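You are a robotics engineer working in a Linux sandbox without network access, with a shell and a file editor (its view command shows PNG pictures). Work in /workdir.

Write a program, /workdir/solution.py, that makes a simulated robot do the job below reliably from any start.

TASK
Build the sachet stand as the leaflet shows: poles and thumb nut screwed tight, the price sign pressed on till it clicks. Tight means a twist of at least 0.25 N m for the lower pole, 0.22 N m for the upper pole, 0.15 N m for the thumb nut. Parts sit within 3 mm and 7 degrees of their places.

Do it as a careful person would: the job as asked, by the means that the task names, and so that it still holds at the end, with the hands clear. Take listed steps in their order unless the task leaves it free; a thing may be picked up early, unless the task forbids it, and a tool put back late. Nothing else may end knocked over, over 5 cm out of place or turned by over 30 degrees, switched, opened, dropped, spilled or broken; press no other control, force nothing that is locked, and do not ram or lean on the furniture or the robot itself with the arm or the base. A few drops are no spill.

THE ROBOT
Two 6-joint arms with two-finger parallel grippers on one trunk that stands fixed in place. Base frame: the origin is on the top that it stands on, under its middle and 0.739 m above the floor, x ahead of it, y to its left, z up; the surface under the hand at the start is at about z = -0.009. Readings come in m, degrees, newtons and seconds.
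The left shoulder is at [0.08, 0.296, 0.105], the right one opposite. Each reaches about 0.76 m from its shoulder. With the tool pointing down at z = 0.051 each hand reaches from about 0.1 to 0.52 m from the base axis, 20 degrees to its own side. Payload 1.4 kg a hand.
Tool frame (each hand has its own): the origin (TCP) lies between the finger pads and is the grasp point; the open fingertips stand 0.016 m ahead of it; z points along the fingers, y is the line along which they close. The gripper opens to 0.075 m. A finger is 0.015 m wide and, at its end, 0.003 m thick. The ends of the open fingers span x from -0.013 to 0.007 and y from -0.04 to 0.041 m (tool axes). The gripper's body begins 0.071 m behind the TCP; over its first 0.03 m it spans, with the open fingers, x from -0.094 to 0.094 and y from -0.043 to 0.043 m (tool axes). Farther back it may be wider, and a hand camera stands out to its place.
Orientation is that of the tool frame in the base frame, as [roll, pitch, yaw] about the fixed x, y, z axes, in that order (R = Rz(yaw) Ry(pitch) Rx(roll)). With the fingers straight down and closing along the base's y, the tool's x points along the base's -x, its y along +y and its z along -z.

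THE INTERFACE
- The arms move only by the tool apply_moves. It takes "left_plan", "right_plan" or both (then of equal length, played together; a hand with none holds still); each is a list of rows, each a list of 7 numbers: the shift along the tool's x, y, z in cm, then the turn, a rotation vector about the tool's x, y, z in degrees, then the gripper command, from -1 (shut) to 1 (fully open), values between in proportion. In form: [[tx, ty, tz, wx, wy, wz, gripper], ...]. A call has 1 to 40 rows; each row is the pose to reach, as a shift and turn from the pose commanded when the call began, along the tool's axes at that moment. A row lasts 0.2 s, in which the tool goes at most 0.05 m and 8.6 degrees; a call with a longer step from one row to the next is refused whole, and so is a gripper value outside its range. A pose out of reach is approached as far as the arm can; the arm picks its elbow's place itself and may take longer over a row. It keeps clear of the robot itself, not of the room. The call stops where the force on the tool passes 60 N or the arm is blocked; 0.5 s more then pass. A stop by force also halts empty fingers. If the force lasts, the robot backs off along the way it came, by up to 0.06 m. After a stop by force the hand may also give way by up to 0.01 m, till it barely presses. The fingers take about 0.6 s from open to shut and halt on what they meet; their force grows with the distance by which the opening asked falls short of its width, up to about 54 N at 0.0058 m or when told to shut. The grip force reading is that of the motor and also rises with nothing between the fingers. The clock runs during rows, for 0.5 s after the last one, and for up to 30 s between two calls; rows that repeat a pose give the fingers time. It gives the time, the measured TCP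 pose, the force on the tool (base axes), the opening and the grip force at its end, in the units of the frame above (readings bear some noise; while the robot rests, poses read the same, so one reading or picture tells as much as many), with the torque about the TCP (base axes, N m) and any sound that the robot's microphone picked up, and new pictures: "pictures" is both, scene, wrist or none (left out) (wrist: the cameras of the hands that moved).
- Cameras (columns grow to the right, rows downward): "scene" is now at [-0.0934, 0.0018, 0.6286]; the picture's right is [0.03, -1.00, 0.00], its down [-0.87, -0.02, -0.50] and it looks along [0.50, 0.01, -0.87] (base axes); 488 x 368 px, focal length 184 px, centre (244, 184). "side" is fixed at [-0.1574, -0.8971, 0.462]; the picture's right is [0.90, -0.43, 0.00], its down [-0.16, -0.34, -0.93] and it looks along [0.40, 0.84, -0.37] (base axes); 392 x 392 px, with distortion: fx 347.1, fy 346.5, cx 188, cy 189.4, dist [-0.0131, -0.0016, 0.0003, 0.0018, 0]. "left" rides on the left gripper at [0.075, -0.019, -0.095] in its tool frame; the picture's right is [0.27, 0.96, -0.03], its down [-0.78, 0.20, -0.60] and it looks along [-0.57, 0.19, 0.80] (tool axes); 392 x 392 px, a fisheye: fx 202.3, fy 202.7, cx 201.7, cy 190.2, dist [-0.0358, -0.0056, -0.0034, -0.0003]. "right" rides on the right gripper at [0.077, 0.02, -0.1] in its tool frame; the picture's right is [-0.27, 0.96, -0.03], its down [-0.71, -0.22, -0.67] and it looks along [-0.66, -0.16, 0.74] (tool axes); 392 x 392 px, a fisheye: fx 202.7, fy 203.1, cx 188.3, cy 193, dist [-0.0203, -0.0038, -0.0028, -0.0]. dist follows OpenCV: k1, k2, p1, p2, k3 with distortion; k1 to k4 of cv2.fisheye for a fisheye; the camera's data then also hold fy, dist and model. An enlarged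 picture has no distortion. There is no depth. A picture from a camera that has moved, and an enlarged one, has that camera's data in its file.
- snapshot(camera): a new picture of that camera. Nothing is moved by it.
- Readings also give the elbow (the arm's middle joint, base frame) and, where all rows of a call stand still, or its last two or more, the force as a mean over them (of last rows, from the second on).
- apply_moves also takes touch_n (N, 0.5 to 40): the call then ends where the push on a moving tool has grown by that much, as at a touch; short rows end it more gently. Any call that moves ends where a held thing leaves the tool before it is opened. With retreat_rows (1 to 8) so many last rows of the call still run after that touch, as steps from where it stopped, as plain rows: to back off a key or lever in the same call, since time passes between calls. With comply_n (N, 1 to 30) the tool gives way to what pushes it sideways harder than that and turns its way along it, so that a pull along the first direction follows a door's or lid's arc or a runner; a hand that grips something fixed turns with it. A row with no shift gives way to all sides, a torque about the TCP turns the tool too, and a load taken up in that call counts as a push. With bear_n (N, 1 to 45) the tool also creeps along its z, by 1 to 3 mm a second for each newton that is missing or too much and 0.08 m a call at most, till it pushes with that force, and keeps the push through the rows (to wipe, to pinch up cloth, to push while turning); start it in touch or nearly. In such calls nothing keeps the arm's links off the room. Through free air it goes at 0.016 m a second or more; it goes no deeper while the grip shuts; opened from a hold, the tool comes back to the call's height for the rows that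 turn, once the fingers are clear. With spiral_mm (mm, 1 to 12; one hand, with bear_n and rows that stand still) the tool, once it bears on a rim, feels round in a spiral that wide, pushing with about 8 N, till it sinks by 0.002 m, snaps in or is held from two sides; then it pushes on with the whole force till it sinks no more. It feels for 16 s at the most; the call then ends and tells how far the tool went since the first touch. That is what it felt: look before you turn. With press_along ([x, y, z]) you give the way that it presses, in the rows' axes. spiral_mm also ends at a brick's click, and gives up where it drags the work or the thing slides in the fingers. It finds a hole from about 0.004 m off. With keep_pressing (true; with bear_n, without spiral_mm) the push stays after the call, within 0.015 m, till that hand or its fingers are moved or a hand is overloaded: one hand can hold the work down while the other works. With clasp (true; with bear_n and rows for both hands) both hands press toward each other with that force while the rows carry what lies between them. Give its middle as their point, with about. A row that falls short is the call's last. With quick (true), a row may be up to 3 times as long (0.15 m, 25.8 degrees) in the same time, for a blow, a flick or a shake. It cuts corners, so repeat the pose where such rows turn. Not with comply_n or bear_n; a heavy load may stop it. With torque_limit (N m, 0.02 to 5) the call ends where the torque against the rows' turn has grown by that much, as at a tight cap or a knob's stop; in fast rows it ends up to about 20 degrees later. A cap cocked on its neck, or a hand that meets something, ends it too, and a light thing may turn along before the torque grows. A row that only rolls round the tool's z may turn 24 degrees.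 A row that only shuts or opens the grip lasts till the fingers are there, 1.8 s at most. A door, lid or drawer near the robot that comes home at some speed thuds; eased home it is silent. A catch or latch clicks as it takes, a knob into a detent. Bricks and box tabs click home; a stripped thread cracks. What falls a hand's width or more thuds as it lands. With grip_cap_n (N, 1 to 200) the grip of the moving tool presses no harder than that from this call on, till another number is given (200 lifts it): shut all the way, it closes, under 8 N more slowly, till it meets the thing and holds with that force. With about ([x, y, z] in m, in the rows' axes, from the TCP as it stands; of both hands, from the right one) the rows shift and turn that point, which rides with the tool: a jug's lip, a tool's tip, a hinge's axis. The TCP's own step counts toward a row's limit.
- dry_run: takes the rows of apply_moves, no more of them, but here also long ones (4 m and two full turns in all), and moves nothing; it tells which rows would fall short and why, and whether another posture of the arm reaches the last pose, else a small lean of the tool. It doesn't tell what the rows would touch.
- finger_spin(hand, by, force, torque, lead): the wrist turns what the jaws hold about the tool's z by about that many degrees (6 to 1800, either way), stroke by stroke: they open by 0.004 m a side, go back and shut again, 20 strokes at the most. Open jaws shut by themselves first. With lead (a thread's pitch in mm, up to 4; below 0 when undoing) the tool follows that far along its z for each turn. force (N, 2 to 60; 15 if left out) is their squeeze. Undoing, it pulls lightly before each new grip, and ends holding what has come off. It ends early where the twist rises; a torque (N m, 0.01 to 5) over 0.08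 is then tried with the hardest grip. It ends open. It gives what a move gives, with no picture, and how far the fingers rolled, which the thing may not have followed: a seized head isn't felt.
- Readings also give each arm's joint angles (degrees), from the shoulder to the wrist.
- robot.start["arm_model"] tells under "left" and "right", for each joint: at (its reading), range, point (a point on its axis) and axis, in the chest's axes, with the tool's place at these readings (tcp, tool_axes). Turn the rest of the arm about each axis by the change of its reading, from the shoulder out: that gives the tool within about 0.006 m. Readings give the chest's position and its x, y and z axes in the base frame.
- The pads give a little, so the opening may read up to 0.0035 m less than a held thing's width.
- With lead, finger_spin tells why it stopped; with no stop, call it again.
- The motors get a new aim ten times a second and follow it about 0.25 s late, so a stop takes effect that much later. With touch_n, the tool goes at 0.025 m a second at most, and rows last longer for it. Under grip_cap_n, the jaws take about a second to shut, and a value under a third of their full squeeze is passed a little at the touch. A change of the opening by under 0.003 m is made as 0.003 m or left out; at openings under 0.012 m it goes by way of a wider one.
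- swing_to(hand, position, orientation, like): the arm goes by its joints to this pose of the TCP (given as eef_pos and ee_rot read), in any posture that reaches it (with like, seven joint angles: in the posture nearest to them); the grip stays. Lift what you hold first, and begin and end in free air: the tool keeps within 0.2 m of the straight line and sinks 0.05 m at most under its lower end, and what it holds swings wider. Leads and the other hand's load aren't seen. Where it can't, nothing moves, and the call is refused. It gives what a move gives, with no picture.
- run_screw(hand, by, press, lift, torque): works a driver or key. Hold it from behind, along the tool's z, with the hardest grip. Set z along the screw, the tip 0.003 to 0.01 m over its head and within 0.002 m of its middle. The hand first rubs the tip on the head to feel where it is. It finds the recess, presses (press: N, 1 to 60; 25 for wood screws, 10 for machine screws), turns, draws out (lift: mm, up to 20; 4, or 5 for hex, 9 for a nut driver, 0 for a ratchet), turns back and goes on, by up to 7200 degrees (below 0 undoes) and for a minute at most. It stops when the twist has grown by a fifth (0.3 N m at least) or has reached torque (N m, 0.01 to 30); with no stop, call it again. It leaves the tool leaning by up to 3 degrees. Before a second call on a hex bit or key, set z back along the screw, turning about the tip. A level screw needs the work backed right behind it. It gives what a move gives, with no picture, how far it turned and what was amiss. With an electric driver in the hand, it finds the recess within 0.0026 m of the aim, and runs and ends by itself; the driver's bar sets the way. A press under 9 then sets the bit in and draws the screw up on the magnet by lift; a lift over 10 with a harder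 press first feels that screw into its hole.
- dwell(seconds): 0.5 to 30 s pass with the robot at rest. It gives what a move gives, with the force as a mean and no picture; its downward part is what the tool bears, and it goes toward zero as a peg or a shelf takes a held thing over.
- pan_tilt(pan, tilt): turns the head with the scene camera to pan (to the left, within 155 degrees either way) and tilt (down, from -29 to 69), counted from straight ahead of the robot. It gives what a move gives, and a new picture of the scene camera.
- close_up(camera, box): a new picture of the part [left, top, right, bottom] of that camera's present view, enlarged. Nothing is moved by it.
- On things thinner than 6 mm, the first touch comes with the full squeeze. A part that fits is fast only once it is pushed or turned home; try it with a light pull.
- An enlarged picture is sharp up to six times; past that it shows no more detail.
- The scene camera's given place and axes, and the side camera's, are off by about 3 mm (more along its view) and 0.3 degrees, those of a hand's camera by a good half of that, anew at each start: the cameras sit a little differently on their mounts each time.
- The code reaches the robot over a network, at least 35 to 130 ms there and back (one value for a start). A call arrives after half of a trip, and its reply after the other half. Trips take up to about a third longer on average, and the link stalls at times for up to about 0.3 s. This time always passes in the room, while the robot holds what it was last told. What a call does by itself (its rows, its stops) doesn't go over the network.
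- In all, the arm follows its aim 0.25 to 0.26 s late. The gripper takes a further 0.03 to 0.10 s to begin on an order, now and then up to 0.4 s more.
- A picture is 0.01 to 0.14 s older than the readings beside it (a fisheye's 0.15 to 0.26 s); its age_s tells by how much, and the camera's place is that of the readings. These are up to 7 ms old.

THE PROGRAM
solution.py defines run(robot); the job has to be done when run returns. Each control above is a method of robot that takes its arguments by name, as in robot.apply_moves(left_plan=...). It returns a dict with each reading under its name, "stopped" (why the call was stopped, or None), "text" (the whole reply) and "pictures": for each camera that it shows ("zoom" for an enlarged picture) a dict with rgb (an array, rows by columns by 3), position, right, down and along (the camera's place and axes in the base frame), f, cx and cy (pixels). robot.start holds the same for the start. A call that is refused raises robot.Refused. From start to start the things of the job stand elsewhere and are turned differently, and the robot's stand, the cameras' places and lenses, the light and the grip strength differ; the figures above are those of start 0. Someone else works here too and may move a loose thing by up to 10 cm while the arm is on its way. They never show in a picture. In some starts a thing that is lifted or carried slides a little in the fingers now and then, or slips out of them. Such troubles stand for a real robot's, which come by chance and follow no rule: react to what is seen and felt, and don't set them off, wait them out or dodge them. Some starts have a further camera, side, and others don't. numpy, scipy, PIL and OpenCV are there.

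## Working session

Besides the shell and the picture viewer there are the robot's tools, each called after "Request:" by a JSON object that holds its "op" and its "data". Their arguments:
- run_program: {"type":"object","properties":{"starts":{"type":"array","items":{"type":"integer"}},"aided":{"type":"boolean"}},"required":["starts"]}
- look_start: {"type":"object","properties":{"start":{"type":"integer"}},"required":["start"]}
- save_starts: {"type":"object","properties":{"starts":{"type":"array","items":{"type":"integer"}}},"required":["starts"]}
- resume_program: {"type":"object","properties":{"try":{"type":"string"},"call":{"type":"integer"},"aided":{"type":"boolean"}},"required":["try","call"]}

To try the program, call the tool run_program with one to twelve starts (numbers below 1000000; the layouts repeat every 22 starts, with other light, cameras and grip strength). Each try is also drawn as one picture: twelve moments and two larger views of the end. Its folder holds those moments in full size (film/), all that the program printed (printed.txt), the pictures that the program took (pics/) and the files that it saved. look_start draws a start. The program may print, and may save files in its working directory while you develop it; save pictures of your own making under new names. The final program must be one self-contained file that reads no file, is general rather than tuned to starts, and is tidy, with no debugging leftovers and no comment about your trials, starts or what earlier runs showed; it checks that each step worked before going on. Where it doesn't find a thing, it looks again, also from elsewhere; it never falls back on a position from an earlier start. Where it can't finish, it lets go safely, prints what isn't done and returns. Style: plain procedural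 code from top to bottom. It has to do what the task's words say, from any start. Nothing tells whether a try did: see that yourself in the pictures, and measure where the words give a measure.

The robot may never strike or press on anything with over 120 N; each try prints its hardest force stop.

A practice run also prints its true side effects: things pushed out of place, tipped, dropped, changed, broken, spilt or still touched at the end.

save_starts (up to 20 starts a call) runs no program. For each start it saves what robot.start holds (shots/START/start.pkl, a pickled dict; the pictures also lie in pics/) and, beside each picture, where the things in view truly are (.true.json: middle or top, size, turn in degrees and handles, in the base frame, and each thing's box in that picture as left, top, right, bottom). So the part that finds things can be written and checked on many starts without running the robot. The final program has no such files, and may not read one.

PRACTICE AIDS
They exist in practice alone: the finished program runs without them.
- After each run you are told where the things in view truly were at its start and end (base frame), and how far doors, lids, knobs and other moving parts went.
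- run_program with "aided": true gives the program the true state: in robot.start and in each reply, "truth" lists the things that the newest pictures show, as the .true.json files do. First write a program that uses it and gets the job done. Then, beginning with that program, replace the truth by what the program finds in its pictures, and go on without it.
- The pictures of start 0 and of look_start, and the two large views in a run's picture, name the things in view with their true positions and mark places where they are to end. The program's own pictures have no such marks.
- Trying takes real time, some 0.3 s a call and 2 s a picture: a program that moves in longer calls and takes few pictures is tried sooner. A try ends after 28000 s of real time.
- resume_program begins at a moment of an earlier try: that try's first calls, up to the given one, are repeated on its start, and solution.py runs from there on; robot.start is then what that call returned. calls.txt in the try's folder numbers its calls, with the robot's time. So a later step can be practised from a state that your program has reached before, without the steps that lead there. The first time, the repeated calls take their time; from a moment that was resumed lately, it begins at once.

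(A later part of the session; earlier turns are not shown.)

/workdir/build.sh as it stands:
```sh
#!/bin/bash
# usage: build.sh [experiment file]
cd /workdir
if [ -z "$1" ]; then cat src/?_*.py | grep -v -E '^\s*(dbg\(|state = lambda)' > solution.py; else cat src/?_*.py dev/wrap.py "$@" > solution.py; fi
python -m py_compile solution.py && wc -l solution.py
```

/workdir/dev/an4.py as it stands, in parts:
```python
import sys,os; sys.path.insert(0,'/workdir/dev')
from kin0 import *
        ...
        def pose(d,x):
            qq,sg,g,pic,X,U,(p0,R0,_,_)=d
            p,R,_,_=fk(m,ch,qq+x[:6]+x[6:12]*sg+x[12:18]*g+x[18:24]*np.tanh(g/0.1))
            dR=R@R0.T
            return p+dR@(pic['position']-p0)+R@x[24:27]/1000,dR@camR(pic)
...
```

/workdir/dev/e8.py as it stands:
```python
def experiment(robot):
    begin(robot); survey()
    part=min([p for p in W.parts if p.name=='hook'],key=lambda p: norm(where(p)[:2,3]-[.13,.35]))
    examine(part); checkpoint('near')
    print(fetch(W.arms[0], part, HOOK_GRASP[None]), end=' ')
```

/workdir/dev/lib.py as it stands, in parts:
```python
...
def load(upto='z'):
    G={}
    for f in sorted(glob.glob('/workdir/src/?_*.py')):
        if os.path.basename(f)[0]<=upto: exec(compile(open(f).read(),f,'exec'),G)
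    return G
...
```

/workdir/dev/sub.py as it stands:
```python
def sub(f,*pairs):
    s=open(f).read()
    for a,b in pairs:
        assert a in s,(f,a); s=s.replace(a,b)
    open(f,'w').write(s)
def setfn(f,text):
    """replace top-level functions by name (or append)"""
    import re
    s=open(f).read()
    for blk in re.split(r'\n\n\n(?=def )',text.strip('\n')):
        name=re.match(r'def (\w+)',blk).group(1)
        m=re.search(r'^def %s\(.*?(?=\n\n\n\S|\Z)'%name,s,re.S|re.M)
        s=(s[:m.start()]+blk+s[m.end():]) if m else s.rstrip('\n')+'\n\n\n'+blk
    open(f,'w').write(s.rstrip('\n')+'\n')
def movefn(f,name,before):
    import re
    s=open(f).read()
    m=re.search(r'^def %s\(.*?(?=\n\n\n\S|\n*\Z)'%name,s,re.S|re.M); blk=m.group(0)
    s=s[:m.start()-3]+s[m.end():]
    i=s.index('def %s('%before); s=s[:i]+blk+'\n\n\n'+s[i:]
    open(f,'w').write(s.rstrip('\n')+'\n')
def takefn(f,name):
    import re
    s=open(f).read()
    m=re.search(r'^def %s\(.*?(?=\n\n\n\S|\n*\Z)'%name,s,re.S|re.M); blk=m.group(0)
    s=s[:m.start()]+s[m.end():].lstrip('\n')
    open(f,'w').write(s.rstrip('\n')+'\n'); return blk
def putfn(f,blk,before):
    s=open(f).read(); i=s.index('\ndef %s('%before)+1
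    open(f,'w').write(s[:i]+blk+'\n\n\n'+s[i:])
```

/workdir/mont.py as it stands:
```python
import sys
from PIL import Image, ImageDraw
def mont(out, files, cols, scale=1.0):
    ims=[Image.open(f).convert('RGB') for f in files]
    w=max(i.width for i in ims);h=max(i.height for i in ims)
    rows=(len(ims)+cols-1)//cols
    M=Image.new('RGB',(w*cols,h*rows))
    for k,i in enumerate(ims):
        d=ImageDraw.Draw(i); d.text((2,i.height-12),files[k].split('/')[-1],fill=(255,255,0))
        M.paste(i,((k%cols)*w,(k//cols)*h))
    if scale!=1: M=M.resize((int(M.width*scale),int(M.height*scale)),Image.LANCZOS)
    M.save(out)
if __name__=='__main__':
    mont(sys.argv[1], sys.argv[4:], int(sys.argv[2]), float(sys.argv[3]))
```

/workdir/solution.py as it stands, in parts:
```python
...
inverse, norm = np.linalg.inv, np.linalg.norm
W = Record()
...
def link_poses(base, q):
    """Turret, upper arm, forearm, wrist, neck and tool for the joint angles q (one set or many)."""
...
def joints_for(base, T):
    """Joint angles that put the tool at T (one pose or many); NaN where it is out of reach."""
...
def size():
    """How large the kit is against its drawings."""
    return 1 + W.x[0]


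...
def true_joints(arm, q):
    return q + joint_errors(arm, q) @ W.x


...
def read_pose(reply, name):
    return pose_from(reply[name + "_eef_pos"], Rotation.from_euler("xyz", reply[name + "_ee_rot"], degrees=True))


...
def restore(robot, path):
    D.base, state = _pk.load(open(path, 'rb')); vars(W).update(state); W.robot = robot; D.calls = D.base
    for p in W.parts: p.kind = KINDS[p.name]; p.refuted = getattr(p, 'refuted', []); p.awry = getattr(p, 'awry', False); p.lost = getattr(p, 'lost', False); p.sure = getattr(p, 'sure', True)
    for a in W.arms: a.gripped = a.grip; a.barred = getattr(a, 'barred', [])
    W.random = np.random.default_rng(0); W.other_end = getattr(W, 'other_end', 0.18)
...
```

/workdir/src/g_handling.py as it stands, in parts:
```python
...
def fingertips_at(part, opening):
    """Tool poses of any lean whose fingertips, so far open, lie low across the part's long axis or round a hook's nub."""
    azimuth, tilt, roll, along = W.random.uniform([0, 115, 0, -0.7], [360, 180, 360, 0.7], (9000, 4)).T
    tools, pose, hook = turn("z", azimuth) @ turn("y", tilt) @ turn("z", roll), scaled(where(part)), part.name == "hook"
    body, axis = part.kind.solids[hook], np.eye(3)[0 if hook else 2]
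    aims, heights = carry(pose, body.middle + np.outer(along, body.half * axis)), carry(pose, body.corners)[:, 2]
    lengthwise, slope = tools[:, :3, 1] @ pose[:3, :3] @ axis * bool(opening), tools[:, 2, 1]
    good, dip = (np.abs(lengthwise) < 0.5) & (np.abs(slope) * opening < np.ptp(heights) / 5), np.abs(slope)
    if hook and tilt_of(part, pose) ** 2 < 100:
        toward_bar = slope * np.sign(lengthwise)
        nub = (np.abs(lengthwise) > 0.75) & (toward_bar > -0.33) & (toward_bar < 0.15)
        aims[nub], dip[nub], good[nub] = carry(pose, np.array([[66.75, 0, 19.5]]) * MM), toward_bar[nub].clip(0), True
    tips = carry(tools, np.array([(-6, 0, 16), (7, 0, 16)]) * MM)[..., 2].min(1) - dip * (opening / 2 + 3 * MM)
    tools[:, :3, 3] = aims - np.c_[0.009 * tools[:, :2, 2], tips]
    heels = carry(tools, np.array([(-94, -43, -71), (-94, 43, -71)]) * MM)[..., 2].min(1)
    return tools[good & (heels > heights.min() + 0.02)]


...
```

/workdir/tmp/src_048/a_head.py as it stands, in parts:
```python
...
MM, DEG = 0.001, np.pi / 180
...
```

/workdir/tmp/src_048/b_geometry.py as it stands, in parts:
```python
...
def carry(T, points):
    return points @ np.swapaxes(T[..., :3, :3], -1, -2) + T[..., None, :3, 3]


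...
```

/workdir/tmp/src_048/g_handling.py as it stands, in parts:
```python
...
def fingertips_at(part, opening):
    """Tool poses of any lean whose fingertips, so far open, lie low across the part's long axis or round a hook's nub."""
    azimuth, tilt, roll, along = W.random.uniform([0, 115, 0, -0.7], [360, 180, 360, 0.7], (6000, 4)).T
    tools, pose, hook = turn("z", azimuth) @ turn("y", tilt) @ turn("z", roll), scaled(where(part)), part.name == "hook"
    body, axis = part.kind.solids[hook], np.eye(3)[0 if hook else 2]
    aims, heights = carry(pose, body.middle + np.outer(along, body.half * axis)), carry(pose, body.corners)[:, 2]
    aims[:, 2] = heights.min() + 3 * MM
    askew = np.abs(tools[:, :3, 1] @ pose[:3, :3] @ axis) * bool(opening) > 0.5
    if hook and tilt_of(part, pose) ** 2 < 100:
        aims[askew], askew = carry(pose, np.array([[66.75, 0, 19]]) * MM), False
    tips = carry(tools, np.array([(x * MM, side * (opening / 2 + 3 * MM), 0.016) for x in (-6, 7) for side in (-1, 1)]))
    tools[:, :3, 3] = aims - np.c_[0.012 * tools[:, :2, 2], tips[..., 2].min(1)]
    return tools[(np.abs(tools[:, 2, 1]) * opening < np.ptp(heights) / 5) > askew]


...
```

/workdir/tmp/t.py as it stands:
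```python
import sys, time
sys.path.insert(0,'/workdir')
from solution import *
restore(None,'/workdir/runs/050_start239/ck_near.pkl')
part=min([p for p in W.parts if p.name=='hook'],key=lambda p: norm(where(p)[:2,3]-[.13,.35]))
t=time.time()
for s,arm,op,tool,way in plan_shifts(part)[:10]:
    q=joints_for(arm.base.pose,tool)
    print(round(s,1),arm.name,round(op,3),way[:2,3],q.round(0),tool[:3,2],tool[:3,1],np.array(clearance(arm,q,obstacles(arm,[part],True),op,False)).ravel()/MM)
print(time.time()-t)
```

```bash
cd /workdir && cat > tmp/ed.py <<'E'
import sys; sys.path.insert(0,'/workdir/dev')
from sub import sub
sub('/workdir/src/g_handling.py',('''    lengthwise, slope = tools''','''    aims[:, 2] = heights.min() + 3 * MM
    lengthwise, slope = tools'''),
('''        toward_bar = slope * np.sign(lengthwise)
        nub = (np.abs(lengthwise) > 0.75) & (toward_bar > -0.33) & (toward_bar < 0.15)
        aims[nub], dip[nub], good[nub] = carry(pose, np.array([[66.75, 0, 19.5]]) * MM), toward_bar[nub].clip(0), True
''','''        over_bar = slope * np.sign(lengthwise)
        nub = (np.abs(lengthwise) > 0.75) & (over_bar > -0.33) & (over_bar < 0.15)
        aims[nub], dip[nub], good[nub] = carry(pose, np.array([[66.75, 0, 19.5]]) * MM), over_bar[nub].clip(0), True
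'''))
E
python3 tmp/ed.py; ./build.sh dev/e4.py dev/e8.py; cd tmp; python3 t.py
```

```text
2456 solution.py
5.9 left 0.025 [ 0.06 -0.  ] [  4.   5. 140.  70.   6.  19.] [-0.56  0.06 -0.82] [-0.28  0.92  0.26] [21.77 16.46  9.98]
5.8 left 0.025 [0.05 0.03] [  2.   8. 139.  71.   6.  19.] [-0.6   0.09 -0.8 ] [-0.23  0.93  0.28] [17.96 16.16 11.48]
4.4 left 0.025 [0.03 0.05] [  5.   9. 138.  72.   6.  23.] [-0.62  0.05 -0.79] [-0.32  0.89  0.31] [21.44 15.6   7.16]
4.2 left 0.025 [0.1  0.06] [  5.  11. 137.  72.   5.  16.] [-0.64  0.02 -0.77] [-0.24  0.94  0.23] [17.19 15.05 10.05]
4.2 left 0.025 [0.   0.12] [  4.   8. 138.  71.   5.  16.] [-0.6   0.03 -0.8 ] [-0.24  0.94  0.22] [19.06 17.    9.12]
4.1 left 0.025 [ 0.12 -0.  ] [  5.  -2. 142.  69.   5.  20.] [-0.48  0.05 -0.87] [-0.33  0.91  0.23] [21.02 16.68  8.77]
4.0 left 0.025 [0.06 0.1 ] [  1.  12. 137.  72.   7.  20.] [-0.65  0.1  -0.75] [-0.21  0.93  0.3 ] [14.41 12.57 11.33]
2.1 left 0.025 [ 0.03 -0.05] [  3.   5. 139.  71.   6.  18.] [-0.57  0.07 -0.82] [-0.25  0.93  0.25] [20.77 16.53 11.04]
1.3 left 0 [0.   0.12] [ 19.   3. 144.  67. -19. -45.] [-0.38 -0.49 -0.79] [ 0.22  0.78 -0.59] [19.08  3.76  4.06]
10.599224328994751
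```

Request:
{"op": "run_program", "data": {"starts": [239,217,195,107,63,41], "aided": true}}

```text
start 239: the program ran to its end; ended at 334 s after 217 calls; force stops 0; side effects: sachet arm1 is still touched; picture: runs/051_start239/film.png
truly, at the start (base frame, m): stand foot middle [0.36, 0.056, 0.012], turned -115.0 degrees; collar middle [0.087, -0.09, -0.002], turned 2.0 degrees; slotted hub middle [0.136, 0.066, 0.002], turned 100.0 degrees; hook arm middle [0.173, 0.187, 0.004], turned 15.0 degrees; hook arm middle [0.384, 0.461, 0.004], turned 111.0 degrees; hook arm middle [0.238, 0.269, 0.004], turned -14.0 degrees; hook arm middle [0.333, -0.197, 0.004], turned 100.0 degrees; hook arm middle [0.49, 0.262, 0.004], turned 92.0 degrees; hub cover middle [0.214, -0.21, -0.005], turned -16.0 degrees; lower pole middle [0.45, 0.297, 0.003], turned 99.0 degrees; upper pole middle [0.396, -0.094, 0.053], turned -63.0 degrees; thumb nut middle [0.447, 0.136, -0.003], turned -111.0 degrees; price sign middle [0.402, 0.288, 0.007], turned 102.0 degrees; rosette middle [0.361, -0.294, -0.001], turned -99.0 degrees; rosette middle [0.423, -0.253, -0.001], turned -91.0 degrees; plug-in bulb middle [0.286, -0.279, 0.0], turned -70.0 degrees
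truly, at the end (base frame, m): stand foot middle [0.36, 0.056, 0.012], turned -115.0 degrees; collar middle [0.087, -0.09, -0.002], turned 2.0 degrees; slotted hub middle [0.136, 0.066, 0.002], turned 100.0 degrees; hook arm middle [0.173, 0.187, 0.004], turned 15.0 degrees; hook arm middle [0.352, 0.185, 0.038], turned 159.0 degrees; hook arm middle [0.384, 0.461, 0.004], turned 111.0 degrees; hook arm middle [0.227, -0.051, 0.004], turned -76.0 degrees; hook arm middle [0.333, -0.197, 0.004], turned 100.0 degrees; hook arm middle [0.49, 0.262, 0.004], turned 92.0 degrees; hub cover middle [0.214, -0.21, -0.005], turned -16.0 degrees; lower pole middle [0.45, 0.297, 0.003], turned 99.0 degrees; upper pole middle [0.396, -0.094, 0.053], turned -63.0 degrees; thumb nut middle [0.447, 0.136, -0.003], turned -111.0 degrees; price sign middle [0.402, 0.288, 0.007], turned 102.0 degrees; sachet stand leaflet middle [0.638, 0.111, 0.118], turned -95.0 degrees; plug-in bulb middle [0.288, -0.341, 0.0], turned -148.0 degrees
s hook 58 1; near 93; s hook 145 1; True calls 217 real s 548

start 217: the program ran to its end; ended at 316 s after 200 calls; force stops 0; side effects: none; picture: runs/051_start217/film.png
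truly, at the start (base frame, m): stand foot middle [0.36, 0.056, 0.012], turned -115.0 degrees; collar middle [0.087, -0.09, -0.002], turned 2.0 degrees; slotted hub middle [0.136, 0.066, 0.002], turned 100.0 degrees; hook arm middle [0.173, 0.187, 0.004], turned 15.0 degrees; hook arm middle [0.141, 0.341, 0.004], turned -95.0 degrees; hook arm middle [0.384, 0.461, 0.004], turned 111.0 degrees; hook arm middle [0.238, 0.269, 0.004], turned -14.0 degrees; hook arm middle [0.333, -0.197, 0.004], turned 100.0 degrees; hook arm middle [0.49, 0.262, 0.004], turned 92.0 degrees; hub cover middle [0.214, -0.21, -0.005], turned -16.0 degrees; lower pole middle [0.45, 0.297, 0.003], turned 99.0 degrees; upper pole middle [0.396, -0.094, 0.053], turned -63.0 degrees; thumb nut middle [0.447, 0.136, -0.003], turned -111.0 degrees; price sign middle [0.402, 0.288, 0.007], turned 102.0 degrees; rosette middle [0.361, -0.294, -0.001], turned -99.0 degrees; rosette middle [0.423, -0.253, -0.001], turned -91.0 degrees
truly, at the end (base frame, m): stand foot middle [0.36, 0.056, 0.012], turned -115.0 degrees; collar middle [0.087, -0.09, -0.002], turned 2.0 degrees; slotted hub middle [0.136, 0.066, 0.002], turned 100.0 degrees; hook arm middle [0.228, 0.085, 0.004], turned -55.0 degrees; hook arm middle [0.114, 0.325, 0.004], turned -117.0 degrees; hook arm middle [0.384, 0.461, 0.004], turned 111.0 degrees; hook arm middle [0.352, 0.189, 0.004], turned 4.0 degrees; hook arm middle [0.333, -0.197, 0.004], turned 100.0 degrees; hook arm middle [0.49, 0.262, 0.004], turned 92.0 degrees; hub cover middle [0.214, -0.21, -0.005], turned -16.0 degrees; lower pole middle [0.45, 0.297, 0.003], turned 99.0 degrees; upper pole middle [0.396, -0.094, 0.053], turned -63.0 degrees; thumb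 nut middle [0.447, 0.136, -0.003], turned -111.0 degrees; price sign middle [0.402, 0.288, 0.007], turned 102.0 degrees; plug-in bulb middle [0.288, -0.341, 0.0], turned -148.0 degrees; plug-in bulb middle [0.24, -0.298, 0.0], turned -78.0 degrees
s hook 60 1; near 94; s hook 103 1; False calls 200 real s 494

start 195: the program ran to its end; ended at 325 s after 206 calls; force stops 0; side effects: sachet arm1 is still touched; picture: runs/051_start195/film.png
truly, at the start (base frame, m): stand foot middle [0.36, 0.056, 0.012], turned -115.0 degrees; collar middle [0.087, -0.09, -0.002], turned 2.0 degrees; slotted hub middle [0.136, 0.066, 0.002], turned 100.0 degrees; hook arm middle [0.173, 0.187, 0.004], turned 15.0 degrees; hook arm middle [0.141, 0.341, 0.004], turned -95.0 degrees; hook arm middle [0.384, 0.461, 0.004], turned 111.0 degrees; hook arm middle [0.238, 0.269, 0.004], turned -14.0 degrees; hook arm middle [0.333, -0.197, 0.004], turned 100.0 degrees; hook arm middle [0.49, 0.262, 0.004], turned 92.0 degrees; hub cover middle [0.214, -0.21, -0.005], turned -16.0 degrees; lower pole middle [0.45, 0.297, 0.003], turned 99.0 degrees; upper pole middle [0.396, -0.094, 0.053], turned -63.0 degrees; thumb nut middle [0.447, 0.136, -0.003], turned -111.0 degrees; price sign middle [0.402, 0.288, 0.007], turned 102.0 degrees; rosette middle [0.361, -0.294, -0.001], turned -99.0 degrees; rosette middle [0.423, -0.253, -0.001], turned -91.0 degrees
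truly, at the end (base frame, m): stand foot middle [0.36, 0.056, 0.012], turned -115.0 degrees; collar middle [0.087, -0.09, -0.002], turned 2.0 degrees; slotted hub middle [0.136, 0.066, 0.002], turned 100.0 degrees; hook arm middle [0.173, 0.187, 0.004], turned 15.0 degrees; hook arm middle [0.301, 0.181, 0.038], turned 142.0 degrees; hook arm middle [0.384, 0.461, 0.004], turned 111.0 degrees; hook arm middle [0.238, 0.269, 0.004], turned -14.0 degrees; hook arm middle [0.333, -0.197, 0.004], turned 100.0 degrees; hook arm middle [0.49, 0.262, 0.004], turned 92.0 degrees; hub cover middle [0.214, -0.21, -0.005], turned -16.0 degrees; lower pole middle [0.45, 0.297, 0.003], turned 99.0 degrees; upper pole middle [0.396, -0.094, 0.053], turned -63.0 degrees; thumb nut middle [0.447, 0.136, -0.003], turned -111.0 degrees; price sign middle [0.402, 0.288, 0.007], turned 102.0 degrees; plug-in bulb middle [0.288, -0.341, 0.0], turned -148.0 degrees; plug-in bulb middle [0.24, -0.298, 0.0], turned -78.0 degrees
s hook 54 1; near 129; s hook 141 1; True calls 206 real s 536

start 107: the program ran to its end; ended at 293 s after 175 calls; force stops 0; side effects: sachet arm1 is still touched; picture: runs/051_start107/film.png
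truly, at the start (base frame, m): stand foot middle [0.36, 0.056, 0.012], turned -115.0 degrees; collar middle [0.087, -0.09, -0.002], turned 2.0 degrees; slotted hub middle [0.136, 0.066, 0.002], turned 100.0 degrees; hook arm middle [0.173, 0.187, 0.004], turned 15.0 degrees; hook arm middle [0.141, 0.341, 0.004], turned -95.0 degrees; hook arm middle [0.384, 0.461, 0.004], turned 111.0 degrees; hook arm middle [0.238, 0.269, 0.004], turned -14.0 degrees; hook arm middle [0.333, -0.197, 0.004], turned 100.0 degrees; hook arm middle [0.49, 0.262, 0.004], turned 92.0 degrees; hub cover middle [0.214, -0.21, -0.005], turned -16.0 degrees; lower pole middle [0.45, 0.297, 0.003], turned 99.0 degrees; upper pole middle [0.396, -0.094, 0.053], turned -63.0 degrees; thumb nut middle [0.447, 0.136, -0.003], turned -111.0 degrees; price sign middle [0.402, 0.288, 0.007], turned 102.0 degrees; rosette middle [0.361, -0.294, -0.001], turned -99.0 degrees; rosette middle [0.423, -0.253, -0.001], turned -91.0 degrees
truly, at the end (base frame, m): stand foot middle [0.36, 0.056, 0.012], turned -115.0 degrees; collar middle [0.087, -0.09, -0.002], turned 2.0 degrees; slotted hub middle [0.136, 0.066, 0.002], turned 100.0 degrees; hook arm middle [0.173, 0.187, 0.004], turned 15.0 degrees; hook arm middle [0.246, 0.403, 0.04], turned -93.0 degrees; hook arm middle [0.384, 0.461, 0.004], turned 111.0 degrees; hook arm middle [0.213, -0.012, 0.004], turned -111.0 degrees; hook arm middle [0.333, -0.197, 0.004], turned 100.0 degrees; hook arm middle [0.49, 0.262, 0.004], turned 92.0 degrees; hub cover middle [0.214, -0.21, -0.005], turned -16.0 degrees; lower pole middle [0.45, 0.297, 0.003], turned 99.0 degrees; upper pole middle [0.396, -0.094, 0.053], turned -63.0 degrees; thumb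 nut middle [0.447, 0.136, -0.003], turned -111.0 degrees; price sign middle [0.402, 0.288, 0.007], turned 102.0 degrees; plug-in bulb middle [0.288, -0.341, 0.0], turned -148.0 degrees; plug-in bulb middle [0.24, -0.298, 0.0], turned -78.0 degrees
s hook 57 1; near 92; s hook 140 1; True calls 175 real s 498

start 63: the program ran to its end; ended at 312 s after 190 calls; force stops 0; side effects: none; picture: runs/051_start63/film.png
truly, at the start (base frame, m): stand foot middle [0.36, 0.056, 0.012], turned -115.0 degrees; collar middle [0.087, -0.09, -0.002], turned 2.0 degrees; slotted hub middle [0.136, 0.066, 0.002], turned 100.0 degrees; hook arm middle [0.173, 0.187, 0.004], turned 15.0 degrees; hook arm middle [0.141, 0.341, 0.004], turned -95.0 degrees; hook arm middle [0.384, 0.461, 0.004], turned 111.0 degrees; hook arm middle [0.238, 0.269, 0.004], turned -14.0 degrees; hook arm middle [0.333, -0.197, 0.004], turned 100.0 degrees; hook arm middle [0.49, 0.262, 0.004], turned 92.0 degrees; hub cover middle [0.214, -0.21, -0.005], turned -16.0 degrees; lower pole middle [0.45, 0.297, 0.003], turned 99.0 degrees; upper pole middle [0.396, -0.094, 0.053], turned -63.0 degrees; thumb nut middle [0.447, 0.136, -0.003], turned -111.0 degrees; price sign middle [0.402, 0.288, 0.007], turned 102.0 degrees; rosette middle [0.361, -0.294, -0.001], turned -99.0 degrees; rosette middle [0.423, -0.253, -0.001], turned -91.0 degrees
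truly, at the end (base frame, m): stand foot middle [0.36, 0.056, 0.012], turned -115.0 degrees; collar middle [0.087, -0.09, -0.002], turned 2.0 degrees; slotted hub middle [0.136, 0.066, 0.002], turned 100.0 degrees; hook arm middle [0.295, -0.097, 0.004], turned 42.0 degrees; hook arm middle [0.111, 0.339, -0.004], turned -76.0 degrees; hook arm middle [0.384, 0.461, 0.004], turned 111.0 degrees; hook arm middle [0.187, -0.03, 0.004], turned -121.0 degrees; hook arm middle [0.333, -0.197, 0.004], turned 100.0 degrees; hook arm middle [0.49, 0.262, 0.004], turned 92.0 degrees; hub cover middle [0.214, -0.21, -0.005], turned -16.0 degrees; lower pole middle [0.45, 0.297, 0.003], turned 99.0 degrees; upper pole middle [0.396, -0.094, 0.053], turned -63.0 degrees; thumb nut middle [0.447, 0.136, -0.003], turned -111.0 degrees; price sign middle [0.402, 0.288, 0.007], turned 102.0 degrees; plug-in bulb middle [0.286, -0.279, 0.0], turned -70.0 degrees; rosette middle [0.423, -0.253, -0.001], turned -91.0 degrees
s hook 59 1; near 93; s hook 104 1; False calls 190 real s 500

start 41: the program ran to its end; ended at 316 s after 184 calls; force stops 0; side effects: sachet arm1 is still touched; picture: runs/051_start41/film.png
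truly, at the start (base frame, m): stand foot middle [0.36, 0.056, 0.012], turned -115.0 degrees; collar middle [0.087, -0.09, -0.002], turned 2.0 degrees; slotted hub middle [0.136, 0.066, 0.002], turned 100.0 degrees; hook arm middle [0.173, 0.187, 0.004], turned 15.0 degrees; hook arm middle [0.141, 0.341, 0.004], turned -95.0 degrees; hook arm middle [0.384, 0.461, 0.004], turned 111.0 degrees; hook arm middle [0.238, 0.269, 0.004], turned -14.0 degrees; hook arm middle [0.333, -0.197, 0.004], turned 100.0 degrees; hook arm middle [0.49, 0.262, 0.004], turned 92.0 degrees; hub cover middle [0.214, -0.21, -0.005], turned -16.0 degrees; lower pole middle [0.45, 0.297, 0.003], turned 99.0 degrees; upper pole middle [0.396, -0.094, 0.053], turned -63.0 degrees; thumb nut middle [0.447, 0.136, -0.003], turned -111.0 degrees; price sign middle [0.402, 0.288, 0.007], turned 102.0 degrees; rosette middle [0.361, -0.294, -0.001], turned -99.0 degrees; rosette middle [0.423, -0.253, -0.001], turned -91.0 degrees
truly, at the end (base frame, m): stand foot middle [0.36, 0.056, 0.012], turned -115.0 degrees; collar middle [0.087, -0.09, -0.002], turned 2.0 degrees; slotted hub middle [0.136, 0.066, 0.002], turned 100.0 degrees; hook arm middle [0.173, 0.187, 0.004], turned 15.0 degrees; hook arm middle [0.263, -0.034, 0.04], turned 176.0 degrees; hook arm middle [0.384, 0.461, 0.004], turned 111.0 degrees; hook arm middle [0.363, 0.208, 0.004], turned -58.0 degrees; hook arm middle [0.333, -0.197, 0.004], turned 100.0 degrees; hook arm middle [0.49, 0.262, 0.004], turned 92.0 degrees; hub cover middle [0.214, -0.21, -0.005], turned -16.0 degrees; lower pole middle [0.45, 0.297, 0.003], turned 99.0 degrees; upper pole middle [0.396, -0.094, 0.053], turned -63.0 degrees; thumb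 nut middle [0.447, 0.136, -0.003], turned -111.0 degrees; price sign middle [0.402, 0.288, 0.007], turned 102.0 degrees; rosette middle [0.423, -0.253, -0.001], turned -91.0 degrees; rosette middle [0.361, -0.294, -0.001], turned -99.0 degrees
s hook 56 1; near 90; s hook 134 1; True calls 184 real s 529
```

```bash
cd /workdir && for s in 217 63; do ./dv 051_start$s 93 106 '' 200 | grep -v MARK; echo; done; for s in 239 195 107 41; do ./dv 051_start$s 90 150 'PLAN push|DRY|grip_cap' 130; echo; done
```

```text
[93] mv l 13} t 148.9 [.3173,.3637,.1964] F [-.3,.8,.9] M [.03,.0,-.03] w .0749 .1
[93] MISS .6 3
[94] fit left hook sup .82 sh 1.00 sur 1 mm [.8 .2 -.4] deg [-.3 .3 -.4]
[94] fit left hook sup .57 sh 1.00 sur 2 mm [0. .4 -.2] deg [-.3 .2 -.4]
[94] fit left hook sup .50 sh 1.00 sur 61 mm [5.5 -4.1 2.4] deg [.8 -.5 .1]
[94] fit left hook sup .46 sh 1.00 sur 58 mm [2. -3.8 3.6] deg [.8 -.5 0.]
[94] fit left hook sup .46 sh 1.00 sur 62 mm [.8 -4.4 2.1] deg [-.2 1.2 -1.4]
[94] fit left hook sup .48 sh 1.00 sur 58 mm [2.3 3.5 4.9] deg [-.4 1.1 -1.3]
[94] fit left hook sup .82 sh 1.00 sur 1 mm [-.1 .1 -.2] deg [-.2 .1 .1]
[94] OPTION hook .85 [.14 .37 0.] -95 [0. 0. 1.] False True
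[94] CHECKPOINT near
[94] PLAN hook none None 0
[94] PLAN hook none None 1
[94] PLAN hook none None 2
[94] PLAN push hook left [.03 .05] .025268971142753664 [-.54 -.03 -.84] [.14 .37 -.01]
[95] mv r 2} t 166.3 [.2711,-.3401,.3162] F [.9,-.1,1.7] M [.01,.08,.01] w .0749 .1
[95] MISS .3 0
[97] mv l 20} t 171.1 [.167,.3129,.0549] F [-.1,.3,.8] M [-.02,.04,.03] w .0256 .2
[97] MISS .3 3
[98] fit left hook sup .81 sh .82 sur 13 mm [2.6 -7.7 -.9] deg [.6 .3 .2]
[99] mv l 10} t 173.9 [.1376,.3129,.0249] F [2.0,.0,.1] M [.02,.03,.04] w .0256 .1
[100] mv l 2} t 174.9 [.1374,.3112,.0236] F [-.3,.3,.9] M [.01,.0,-.06] w .0256 .0
[101] mv l 2,'grip_cap_n': 6} t 177.2 [.1373,.3112,.0234] F [-.1,.4,-.1] M [-.01,.01,-.03] w .0 39.6
[102] mv l 2,'grip_cap_n': 200} t 178.3 [.1373,.3111,.0234] F [-.3,-.3,.8] M [.02,.03,.0] w .025 .0
[103] mv l 6} t 180.2 [.1597,.3128,.057] F [-.8,1.5,-.4] M [.01,.01,.02] w .025 .0
[104] TRUTH hook arm [.173,.187,.004] yaw 15.0 tilt 0 [-.009,.017]
[104] TRUTH hook arm [.114,.325,.004] yaw -117.0 tilt 0 [-.009,.017]
[104] TRUTH hook arm [.384,.461,.004] yaw 111.0 tilt 0 [-.009,.017]
[104] TRUTH hook arm [.238,.269,.004] yaw -14.0 tilt 0 [-.009,.017]
[104] TRUTH hook arm [.333,-.197,.004] yaw 100.0 tilt 0 [-.009,.017]
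[104] TRUTH hook arm [.49,.262,.004] yaw 92.0 tilt 0 [-.009,.017]
[104] SEARCH hook
[105] mv l 18} t 184.5 [.3899,.2151,.3423] F [-.4,.0,-1.0] M [.01,.04,.05] w .025 .0
[105] MISS .5 1
[106] mv r 6} t 186.3 [.3936,-.2966,.3455] F [-1.3,-.3,-3.0] M [-.01,-.02,-.02] w .0749 .1
[106] MISS 1.9 1

[93] fit right hook sup .79 sh 1.00 sur 0 mm [-.7 -1. .7] deg [.6 -1.7 .6]
[93] fit right hook sup .40 sh 1.00 sur 1 mm [2.4 .9 -1.8] deg [1. -1.4 .3]
[93] fit right hook sup .26 sh 1.00 sur 1 mm [-.9 .9 .4] deg [1. -1.8 .3]
[93] fit right hook sup .27 sh 1.00 sur 37 mm [-.2 -1.1 12.8] deg [1.2 -1.1 1.]
[93] fit right hook sup .31 sh 1.00 sur 33 mm [-2.1 -3.8 12.3] deg [1.5 -2.3 1.3]
[93] fit right hook sup .28 sh 1.00 sur 33 mm [-2.5 6.8 -10.4] deg [1.3 -3.8 -.1]
[93] fit right hook sup .78 sh 1.00 sur 0 mm [-0. .3 -.4] deg [-.1 -0. 0.]
[93] OPTION hook .82 [.14 .38 0.] -95 [0. 0. 1.] False True
[93] CHECKPOINT near
[93] PLAN hook none None 0
[93] PLAN hook none None 1
[93] PLAN hook none None 2
[93] PLAN push hook left [.05 .03] .0252750334843487 [-.6 0. -.8] [.14 .38 -.01]
[94] mv r 29} t 173.7 [.2883,-.3328,.3131] F [-.3,.2,-1.3] M [-.02,-.07,.0] w .075 .0
[95] mv r 1} t 174.5 [.2756,-.3429,.3157] F [.6,-.3,-1.6] M [.02,-.06,.03] w .075 .1
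[95] MISS .9 0
[97] mv l 20} t 179.2 [.1679,.3128,.0474] F [.2,-.2,1.5] M [-.03,-.07,-.02] w .0253 .1
[97] MISS 1.3 3
[98] fit left hook sup .75 sh .91 sur 3 mm [.7 -4. -.8] deg [.4 .1 .1]
[99] mv l 10} t 181.9 [.1349,.3127,.0222] F [.9,-1.4,.0] M [-.02,.02,.02] w .0253 .0
[100] mv l 2} t 182.9 [.1362,.3119,.0206] F [-2.1,-.4,-.2] M [.02,.05,.02] w .0253 .0
[101] mv l 2} t 183.8 [.1367,.3133,.0203] F [-1.4,-.3,.1] M [-.02,.03,.08] w .0253 .1
[102] mv l 2,'grip_cap_n': 6} t 186.0 [.1382,.3141,.0206] F [.0,-1.6,.1] M [-.04,-.01,.04] w .0 39.9
[103] mv l 2,'grip_cap_n': 200} t 187.2 [.1382,.3141,.0206] F [-.4,-1.0,.1] M [-.05,.01,.05] w .0251 .0
[104] mv l 7} t 189.2 [.1629,.313,.0518] F [-1.4,.0,-1.5] M [.0,-.04,-.05] w .0251 .1
[105] TRUTH hook arm [.173,.187,.004] yaw 15.0 tilt 0 [-.009,.017]
[105] TRUTH hook arm [.111,.339,-.004] yaw -76.0 tilt 90 [-.012,.004]
[105] TRUTH hook arm [.384,.461,.004] yaw 111.0 tilt 0 [-.009,.017]
[105] TRUTH hook arm [.238,.269,.004] yaw -14.0 tilt 0 [-.009,.017]
[105] TRUTH hook arm [.333,-.197,.004] yaw 100.0 tilt 0 [-.009,.017]
[105] TRUTH hook arm [.49,.262,.004] yaw 92.0 tilt 0 [-.009,.017]
[105] SEARCH hook
[106] mv l 19} t 193.6 [.3896,.2137,.3402] F [-.4,.8,-1.7] M [.04,.03,.03] w .0251 .1
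[106] MISS .2 1

[93] PLAN push hook left [.05 .03] .02536451969832261 [-.6 0. -.8] [.14 .38 -.01]
[96] DRY left hand would fall short: row 5,6 (row 5: the arm would meet the robot's body; short by .017 m and 3.0 degrees; another
[96] PLAN push hook left [.06 -0.] .02536451969832261 [-.6 .14 -.78] [.14 .38 -.01]
[97] DRY left hand would fall short: row 5,6 (row 5: the arm would meet the robot's body; short by .017 m and 3.0 degrees; another
[97] PLAN push hook left [.03 .05] .02536451969832261 [-.56 .1 -.82] [.14 .38 -.01]
[98] DRY left hand would fall short: row 5,6 (row 5: the arm would meet the robot's body; short by .025 m and 4.0 degrees; another
[98] PLAN push hook left [.05 -.03] .02536451969832261 [-.46 .2 -.86] [.14 .38 -.01]
[99] DRY left hand would fall short: row 5,6 (row 5: the arm would meet the robot's body; short by .034 m and 4.0 degrees; no clea
[99] PLAN push hook left [.1 .06] .02536451969832261 [-.53 .07 -.84] [.14 .38 -.01]
[100] DRY left hand would fall short: row 5,6 (row 5: the arm would meet the robot's body; short by .027 m and 4.0 degrees; no cle
[100] PLAN push hook left [0. .12] .02536451969832261 [-.56 .05 -.83] [.14 .38 -.01]
[101] DRY left hand would fall short: row 5,6 (row 5: the arm would meet the robot's body; short by .025 m and 4.0 degrees; no cle
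[101] PLAN push hook left [.05 .03] .02536451969832261 [-.44 -.06 -.9] [.14 .38 -.01]
[102] DRY left hand would fall short: row 5,6 (row 5: the arm would meet the robot's body; short by .04 m and 7.0 degrees; another
[102] PLAN push hook left [.03 .05] .02536451969832261 [-.42 .08 -.91] [.14 .38 -.01]
[103] DRY left hand would fall short: row 4,5,6 (row 4: the arm would meet the robot's body; short by .006 m and 1.0 degrees; anot
[103] PLAN push hook left [.05 -.03] .02536451969832261 [-.42 -.22 -.88] [.14 .38 -.01]
[104] DRY left hand would fall short: row 5,6 (row 5: the arm would meet the robot's body; short by .033 m and 8.0 degrees; no cle
[104] PLAN push hook left [.06 -0.] .02536451969832261 [-.32 .18 -.93] [.14 .38 -.01]
[105] DRY left hand would fall short: row 4,5,6 (row 4: the arm would meet the robot's body; short by .016 m and 2.0 degrees; anot
[105] PLAN push hook left [.12 -0.] .02536451969832261 [-.42 .06 -.91] [.14 .38 -.01]
[106] DRY left hand would fall short: row 5,6 (row 5: the arm would meet the robot's body; short by .042 m and 7.0 degrees; anothe
[106] PLAN push hook left [.1 .06] .02536451969832261 [-.38 -.02 -.93] [.14 .38 -.01]
[107] DRY left hand would fall short: row 4,5,6 (row 4: the arm would meet the robot's body; short by .006 m and 1.0 degrees; anot
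[132] PLAN push hook left [.06 -0.] .025362117310544833 [-.57 -.25 -.79] [.14 .38 -.01]
[133] DRY left hand would fall short: row 6 (row 6: the arm would meet the robot's body; short by .007 m and 2.0 degrees; no clear
[133] PLAN push hook left [.05 -.03] .025362117310544833 [-.57 -.17 -.81] [.14 .38 -.01]
[134] DRY left hand would fall short: row 6 (row 6: the arm would meet the robot's body; short by .008 m and 2.0 degrees; no clear
[134] PLAN push hook left [.03 .05] .025362117310544833 [-.63 -.22 -.74] [.14 .38 -.01]
[135] DRY left hand would fall short: row 6 (row 6: the arm would meet the robot's body; short by .008 m and 2.0 degrees; no clear
[135] PLAN push hook left [.1 -.06] .025362117310544833 [-.25 -.04 -.97] [.14 .38 -.01]
[136] DRY left hand would fall short: row 6 (row 6: the arm would meet the robot's body; short by .018 m and 5.0 degrees; no clear
[136] PLAN push hook left [0. .12] .025362117310544833 [-.6 -.19 -.78] [.14 .38 -.01]
[142] mv l 2,'grip_cap_n': 6} t 241.5 [.134,.3135,.0182] F [.1,.5,1.4] M [.01,-.01,-.07] w .0092 4.2
[144] mv l 2,'grip_cap_n': 200} t 249.7 [.1347,.4401,.0203] F [-1.2,-1.5,1.2] M [.01,-.05,.01] w .0251 .0

[129] PLAN push hook left [.05 .03] .025301145638155994 [-.5 .12 -.86] [.14 .37 -.01]
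[132] DRY left hand would fall short: row 6 (row 6: the arm would meet the robot's body; short by .006 m and 2.0 degrees; no clear
[132] PLAN push hook left [.06 -0.] .025301145638155994 [-.53 .21 -.82] [.14 .37 -.01]
[133] DRY left hand would fall short: row 6 (row 6: the arm would meet the robot's body; short by .01 m and 4.0 degrees; no clear 
[133] PLAN push hook left [.03 .05] .025301145638155994 [-.57 -.01 -.82] [.14 .37 -.01]
[138] mv l 2,'grip_cap_n': 6} t 230.4 [.1354,.3117,.022] F [.2,.6,1.7] M [-.01,-.05,.06] w .0062 23.6
[140] mv l 2,'grip_cap_n': 200} t 235.6 [.1682,.3673,.0222] F [-2.1,-1.9,.1] M [.0,-.02,.0] w .0253 .1

[92] PLAN push hook left [.05 .03] .025312666781017602 [-.6 0. -.8] [.13 .37 -.01]
[94] DRY left hand would fall short: row 5,6 (row 5: the arm would meet the robot's body; short by .016 m and 6.0 degrees; no clea
[94] PLAN push hook left [.06 -0.] .025312666781017602 [-.65 .01 -.76] [.13 .37 -.01]
[95] DRY left hand would fall short: row 5,6 (row 5: the arm would meet the robot's body; short by .009 m and 3.0 degrees; another
[95] PLAN push hook left [.03 .05] .025312666781017602 [-.59 -.02 -.8] [.13 .37 -.01]
[96] DRY left hand would fall short: row 5,6 (row 5: the arm would meet the robot's body; short by .018 m and 7.0 degrees; another
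[96] PLAN push hook left [.1 .06] .025312666781017602 [-.56 .06 -.82] [.13 .37 -.01]
[97] DRY left hand would fall short: row 5,6 (row 5: the arm would meet the robot's body; short by .022 m and 8.0 degrees; no clea
[97] PLAN push hook left [.06 .1] .025312666781017602 [-.64 .01 -.77] [.13 .37 -.01]
[98] DRY left hand would fall short: row 5,6 (row 5: the arm would meet the robot's body; short by .011 m and 4.0 degrees; another
[98] PLAN push hook left [0. .12] .025312666781017602 [-.57 .19 -.8] [.13 .37 -.01]
[99] DRY left hand would fall short: row 5,6 (row 5: the arm would meet the robot's body; short by .021 m and 6.0 degrees; no clea
[99] PLAN push hook left [.05 .03] .025312666781017602 [-.46 -.1 -.88] [.13 .37 -.01]
[100] DRY left hand would fall short: row 5,6 (row 5: the arm would meet the robot's body; short by .032 m and 13.0 degrees; no cl
[100] PLAN push hook left [.03 .05] .025312666781017602 [-.46 .06 -.89] [.13 .37 -.01]
[101] DRY left hand would fall short: row 5,6 (row 5: the arm would meet the robot's body; short by .038 m and 14.0 degrees; anoth
[101] PLAN push hook left [.06 -0.] .025312666781017602 [-.32 .18 -.93] [.13 .37 -.01]
[102] DRY left hand would fall short: row 4,5,6 (row 4: the arm would meet the robot's body; short by .012 m and 4.0 degrees; no c
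[102] PLAN push hook left [.1 .06] .025312666781017602 [-.42 .07 -.9] [.13 .37 -.01]
[103] DRY left hand would fall short: row 5,6 (row 5: the arm would meet the robot's body; short by .038 m and 13.0 degrees; no cl
[103] PLAN push hook left [.12 -0.] .025312666781017602 [-.34 .17 -.93] [.13 .37 -.01]
[104] DRY left hand would fall short: row 4,5,6 (row 4: the arm would meet the robot's body; short by .009 m and 3.0 degrees; anot
[104] PLAN push hook left [0. .12] .025312666781017602 [-.41 .05 -.91] [.13 .37 -.01]
[105] DRY left hand would fall short: row 5,6 (row 5: the arm would meet the robot's body; short by .038 m and 13.0 degrees; no cl
[128] PLAN push hook left [.06 -0.] .025320325653640847 [-.61 -.23 -.76] [.13 .37 -0.]
[129] DRY left hand would fall short: row 6 (row 6: the arm would meet the robot's body; short by .01 m and 4.0 degrees; no clear 
[129] PLAN push hook left [.05 -.03] .025320325653640847 [-.62 -.27 -.74] [.13 .37 -0.]
[130] DRY left hand would fall short: row 6 (row 6: the arm would meet the robot's body; short by .013 m and 6.0 degrees; no clear
[130] PLAN push hook left [.1 -.06] .025320325653640847 [-.43 .18 -.88] [.13 .37 -0.]
[131] DRY left hand would fall short: row 6 (row 6: the arm would meet the robot's body; short by .048 m and 17.0 degrees; no clea
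[131] PLAN push hook left [.1 .06] .025320325653640847 [-.61 -.21 -.76] [.13 .37 -0.]
[137] mv l 2,'grip_cap_n': 6} t 237.4 [.1339,.3135,.0187] F [-.2,-.8,1.1] M [.03,.01,-.03] w .009 22.7
[139] mv l 2,'grip_cap_n': 200} t 245.6 [.2415,.3779,.0186] F [-2.0,-.7,.4] M [-.02,-.04,.01] w .025 .0

[90] PLAN push hook left [.05 .03] .025281106740562834 [-.6 0. -.8] [.14 .37 -0.]
[92] DRY left hand would fall short: row 5,6 (row 5: the arm would meet the robot's body; short by .016 m and 6.0 degrees; another
[92] PLAN push hook left [.06 -0.] .025281106740562834 [-.53 -.01 -.85] [.14 .37 -0.]
[93] DRY left hand would fall short: row 5,6 (row 5: the arm would meet the robot's body; short by .026 m and 10.0 degrees; anothe
[93] PLAN push hook left [.03 .05] .025281106740562834 [-.53 -.02 -.85] [.14 .37 -0.]
[94] DRY left hand would fall short: row 5,6 (row 5: the arm would meet the robot's body; short by .026 m and 11.0 degrees; anothe
[94] PLAN push hook left [.1 .06] .025281106740562834 [-.56 .06 -.82] [.14 .37 -0.]
[95] DRY left hand would fall short: row 5,6 (row 5: the arm would meet the robot's body; short by .022 m and 7.0 degrees; no clea
[95] PLAN push hook left [0. .12] .025281106740562834 [-.56 .05 -.83] [.14 .37 -0.]
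[96] DRY left hand would fall short: row 5,6 (row 5: the arm would meet the robot's body; short by .022 m and 8.0 degrees; no clea
[96] PLAN push hook left [.12 -0.] .025281106740562834 [-.58 -.09 -.81] [.14 .37 -0.]
[97] DRY left hand would fall short: row 5,6 (row 5: the arm would meet the robot's body; short by .018 m and 7.0 degrees; another
[97] PLAN push hook left [.06 -0.] .025281106740562834 [-.3 .24 -.92] [.14 .37 -0.]
[98] DRY left hand would fall short: row 4,5,6 (row 4: the arm would meet the robot's body; short by .01 m and 3.0 degrees; anothe
[98] PLAN push hook left [.03 .05] .025281106740562834 [-.31 -.03 -.95] [.14 .37 -0.]
[99] DRY left hand would fall short: row 4,5,6 (row 4: the arm would meet the robot's body; short by .006 m and 2.0 degrees; no cl
[99] PLAN push hook left [.06 .1] .025281106740562834 [-.54 .22 -.81] [.14 .37 -0.]
[100] DRY left hand would fall short: row 5,6 (row 5: the arm would meet the robot's body; short by .023 m and 7.0 degrees; no cle
[100] PLAN push hook left [.1 .06] .025281106740562834 [-.42 .19 -.89] [.14 .37 -0.]
[101] DRY left hand would fall short: row 5,6 (row 5: the arm would meet the robot's body; short by .036 m and 11.0 degrees; anoth
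[101] PLAN push hook left [.12 -0.] .025281106740562834 [-.38 .18 -.91] [.14 .37 -0.]
[102] DRY left hand would fall short: row 5,6 (row 5: the arm would meet the robot's body; short by .041 m and 13.0 degrees; anoth
[102] PLAN push hook left [0. .12] .025281106740562834 [-.4 .09 -.91] [.14 .37 -0.]
[103] DRY left hand would fall short: row 5,6 (row 5: the arm would meet the robot's body; short by .04 m and 14.0 degrees; anothe
[125] PLAN push hook left [.05 .03] .02528898922377261 [-.43 -.22 -.88] [.14 .37 -0.]
[126] DRY left hand would fall short: row 6 (row 6: the arm would meet the robot's body; short by .038 m and 13.0 degrees; no clea
[126] PLAN push hook left [.05 -.03] .02528898922377261 [-.59 -.28 -.75] [.14 .37 -0.]
[131] mv l 2,'grip_cap_n': 6} t 223.8 [.1348,.3162,.0192] F [.1,-.2,1.1] M [-.04,.0,-.04] w .0092 4.8
[133] mv l 2,'grip_cap_n': 200} t 229.1 [.1905,.2837,.0208] F [-3.2,.2,.4] M [-.01,-.03,-.02] w .0252 .1
[149] DRY right hand would fall short: row 6 (row 6: the arm would meet the other arm; short by .014 m and 1.0 degrees; no clear p
[150] DRY right hand would fall short: row 6 (row 6: the arm would meet the other arm; short by .148 m and 14.0 degrees; no clear 
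```

```bash
cd /workdir && python3 mont.py tmp/m.png 3 1.0 runs/051_start217/fit_0098_*.jpg runs/051_start63/fit_0098_*.jpg runs/051_start195/fit_013[5-7]_*.jpg runs/051_start239/fit_01{39,40}_*.jpg runs/051_start107/fit_013[3-5]_*.jpg runs/051_start41/fit_012[89]_*.jpg 2>&1 | tail -1; ls runs/051_start239/fit_01[34]*; cat > tmp/t2.py <<'E'
import sys, pickle, glob
sys.path.insert(0,'/workdir')
from solution import *
np.set_printoptions(precision=1)
for d,lo,hi in (('217',97,102),('63',97,103),('195',134,139),('239',137,143),('107',132,138),('41',127,132)):
    d='/workdir/runs/051_start'+d
    restore(None,d+'/ck_near.pkl'); arm=W.arms[0]
    print(d)
    for e in pickle.load(open(d+'/events.pkl','rb')):
        if not lo<=e[1]<=hi: continue
        if e[0]=='move':
            q=joints_for(arm.nominal, read_pose(e[2], arm.name))
            T=link_poses(arm.base.pose,true_joints(arm,q))[5]
            if 'H' in globals() and H is not None:
                R=inverse(H)@T
                print(e[1],q,'tip in hook frame',carry(R,np.array([(-6,0,16),(7,0,16)])*MM).ravel()/MM/size(), e[2]['left_grip_width'])
        else:
            H=T@arm.camera.pose@e[4]; print('fit',e[1], H[:3,3]/MM, H[:3,2]*57)
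    H=None
E
cd tmp; python3 t2.py
```

```text
FileNotFoundError: [Errno 2] No such file or directory: 'runs/051_start239/fit_0140_*.jpg'
runs/051_start239/fit_0132_065.jpg
runs/051_start239/fit_0139_066.jpg
/workdir/runs/051_start217
fit 98 [129.8 370.3  -7.4] [ 0.5 -0.1 57. ]
99 [  9.1   3.8 138.2  67.8   3.6  13. ] tip in hook frame [63.1  0.5 23.8 69.1 -9.3 30.6] 0.0256
100 [  8.7   4.  138.4  67.5   3.3  13.6] tip in hook frame [64.7  0.5 22.5 70.8 -9.3 29.3] 0.0256
101 [  8.7   4.  138.5  67.4   3.4  13.6] tip in hook frame [64.7  0.3 22.3 70.8 -9.5 29.1] 0.0
102 [  8.6   4.  138.5  67.4   3.4  13.6] tip in hook frame [64.8  0.4 22.3 70.9 -9.4 29.1] 0.025
/workdir/runs/051_start63
fit 98 [137.2 377.4  -5.6] [ 0.3 -0.1 57. ]
99 [  6.7   9.  137.1  68.5   4.7  12.8] tip in hook frame [ 64.2  -1.9  22.6  69.8 -11.4  30.2] 0.0253
100 [  6.6   9.2 137.1  68.    4.4  12.8] tip in hook frame [ 65.   -0.4  20.9  70.5 -10.   28.5] 0.0253
101 [  7.1   9.2 137.   67.9   4.6  12.7] tip in hook frame [63.6 -0.  20.6 69.2 -9.6 28.1] 0.0253
102 [  7.2   9.3 136.7  68.    4.8  12.7] tip in hook frame [62.6  1.5 20.9 68.3 -8.1 28.4] 0.0
103 [  7.3   9.4 136.7  68.    4.7  12.6] tip in hook frame [62.7  1.5 20.9 68.3 -8.1 28.4] 0.0251
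/workdir/runs/051_start195
fit 136 [138.6 369.1  -5.3] [ 0.3  0.2 57. ]
137 [  7.3   6.  138.1  67.5   4.4  14.3] tip in hook frame [63.3 -0.2 19.7 69.3 -9.9 26.7] 0.0251
138 [  7.2   6.  138.2  67.6   4.4  14.1] tip in hook frame [ 63.5  -1.7  19.9  69.4 -11.4  27. ] 0.0062
139 [ 19.2  13.3 128.1  68.3  10.8   5.1] tip in hook frame [ 6.7 27.8 20.6 12.8 18.1 27.5] 0.0064
/workdir/runs/051_start239
fit 139 [140.7 376.4  -7.6] [ 0.2 -0.1 57. ]
140 [ 18.   11.4 136.4  68.4   0.8  14.1] tip in hook frame [63.3  0.6 21.6 70.5 -7.1 29.6] 0.0251
141 [ 17.7  11.8 136.6  68.1   0.5  14.2] tip in hook frame [65.   0.5 20.1 72.1 -7.2 28.2] 0.0251
142 [ 17.7  12.2 136.7  68.2   0.4  14.2] tip in hook frame [66.  -0.8 20.3 73.1 -8.4 28.5] 0.0092
143 [ 42.9  22.3 120.8  70.5  16.4  -5.8] tip in hook frame [-58.   -8.3  20.2 -50.9 -15.9  28.3] 0.0059
/workdir/runs/051_start107
fit 135 [130.  372.9  -3. ] [ 0.6  0.2 57. ]
136 [ 18.1  12.5 136.4  68.3  -0.   12.2] tip in hook frame [65.7 -0.6 19.4 72.5 -8.5 27.8] 0.0251
137 [ 18.2  12.7 136.5  68.4  -0.3  12.2] tip in hook frame [66.9 -1.2 19.6 73.7 -9.  28. ] 0.009
138 [ 22.4  33.6 103.8  79.4   3.1   8.7] tip in hook frame [ -6.9 103.6  20.8  -0.1  95.6  29.1] 0.0089
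/workdir/runs/051_start41
fit 129 [137.7 373.6  -2.9] [ 0.5  0.1 57. ]
130 [ 21.6  13.7 135.6  69.   -2.    7.9] tip in hook frame [66.5 -1.2 17.9 72.9 -9.1 26.6] 0.0252
131 [ 21.6  13.7 135.9  68.7  -2.2   8. ] tip in hook frame [67.4 -1.6 16.9 73.8 -9.5 25.7] 0.0092
132 [ 10.4  20.3 125.1  71.2  -9.3  16. ] tip in hook frame [93.  56.6 19.  99.4 48.6 27.6] 0.0092
```

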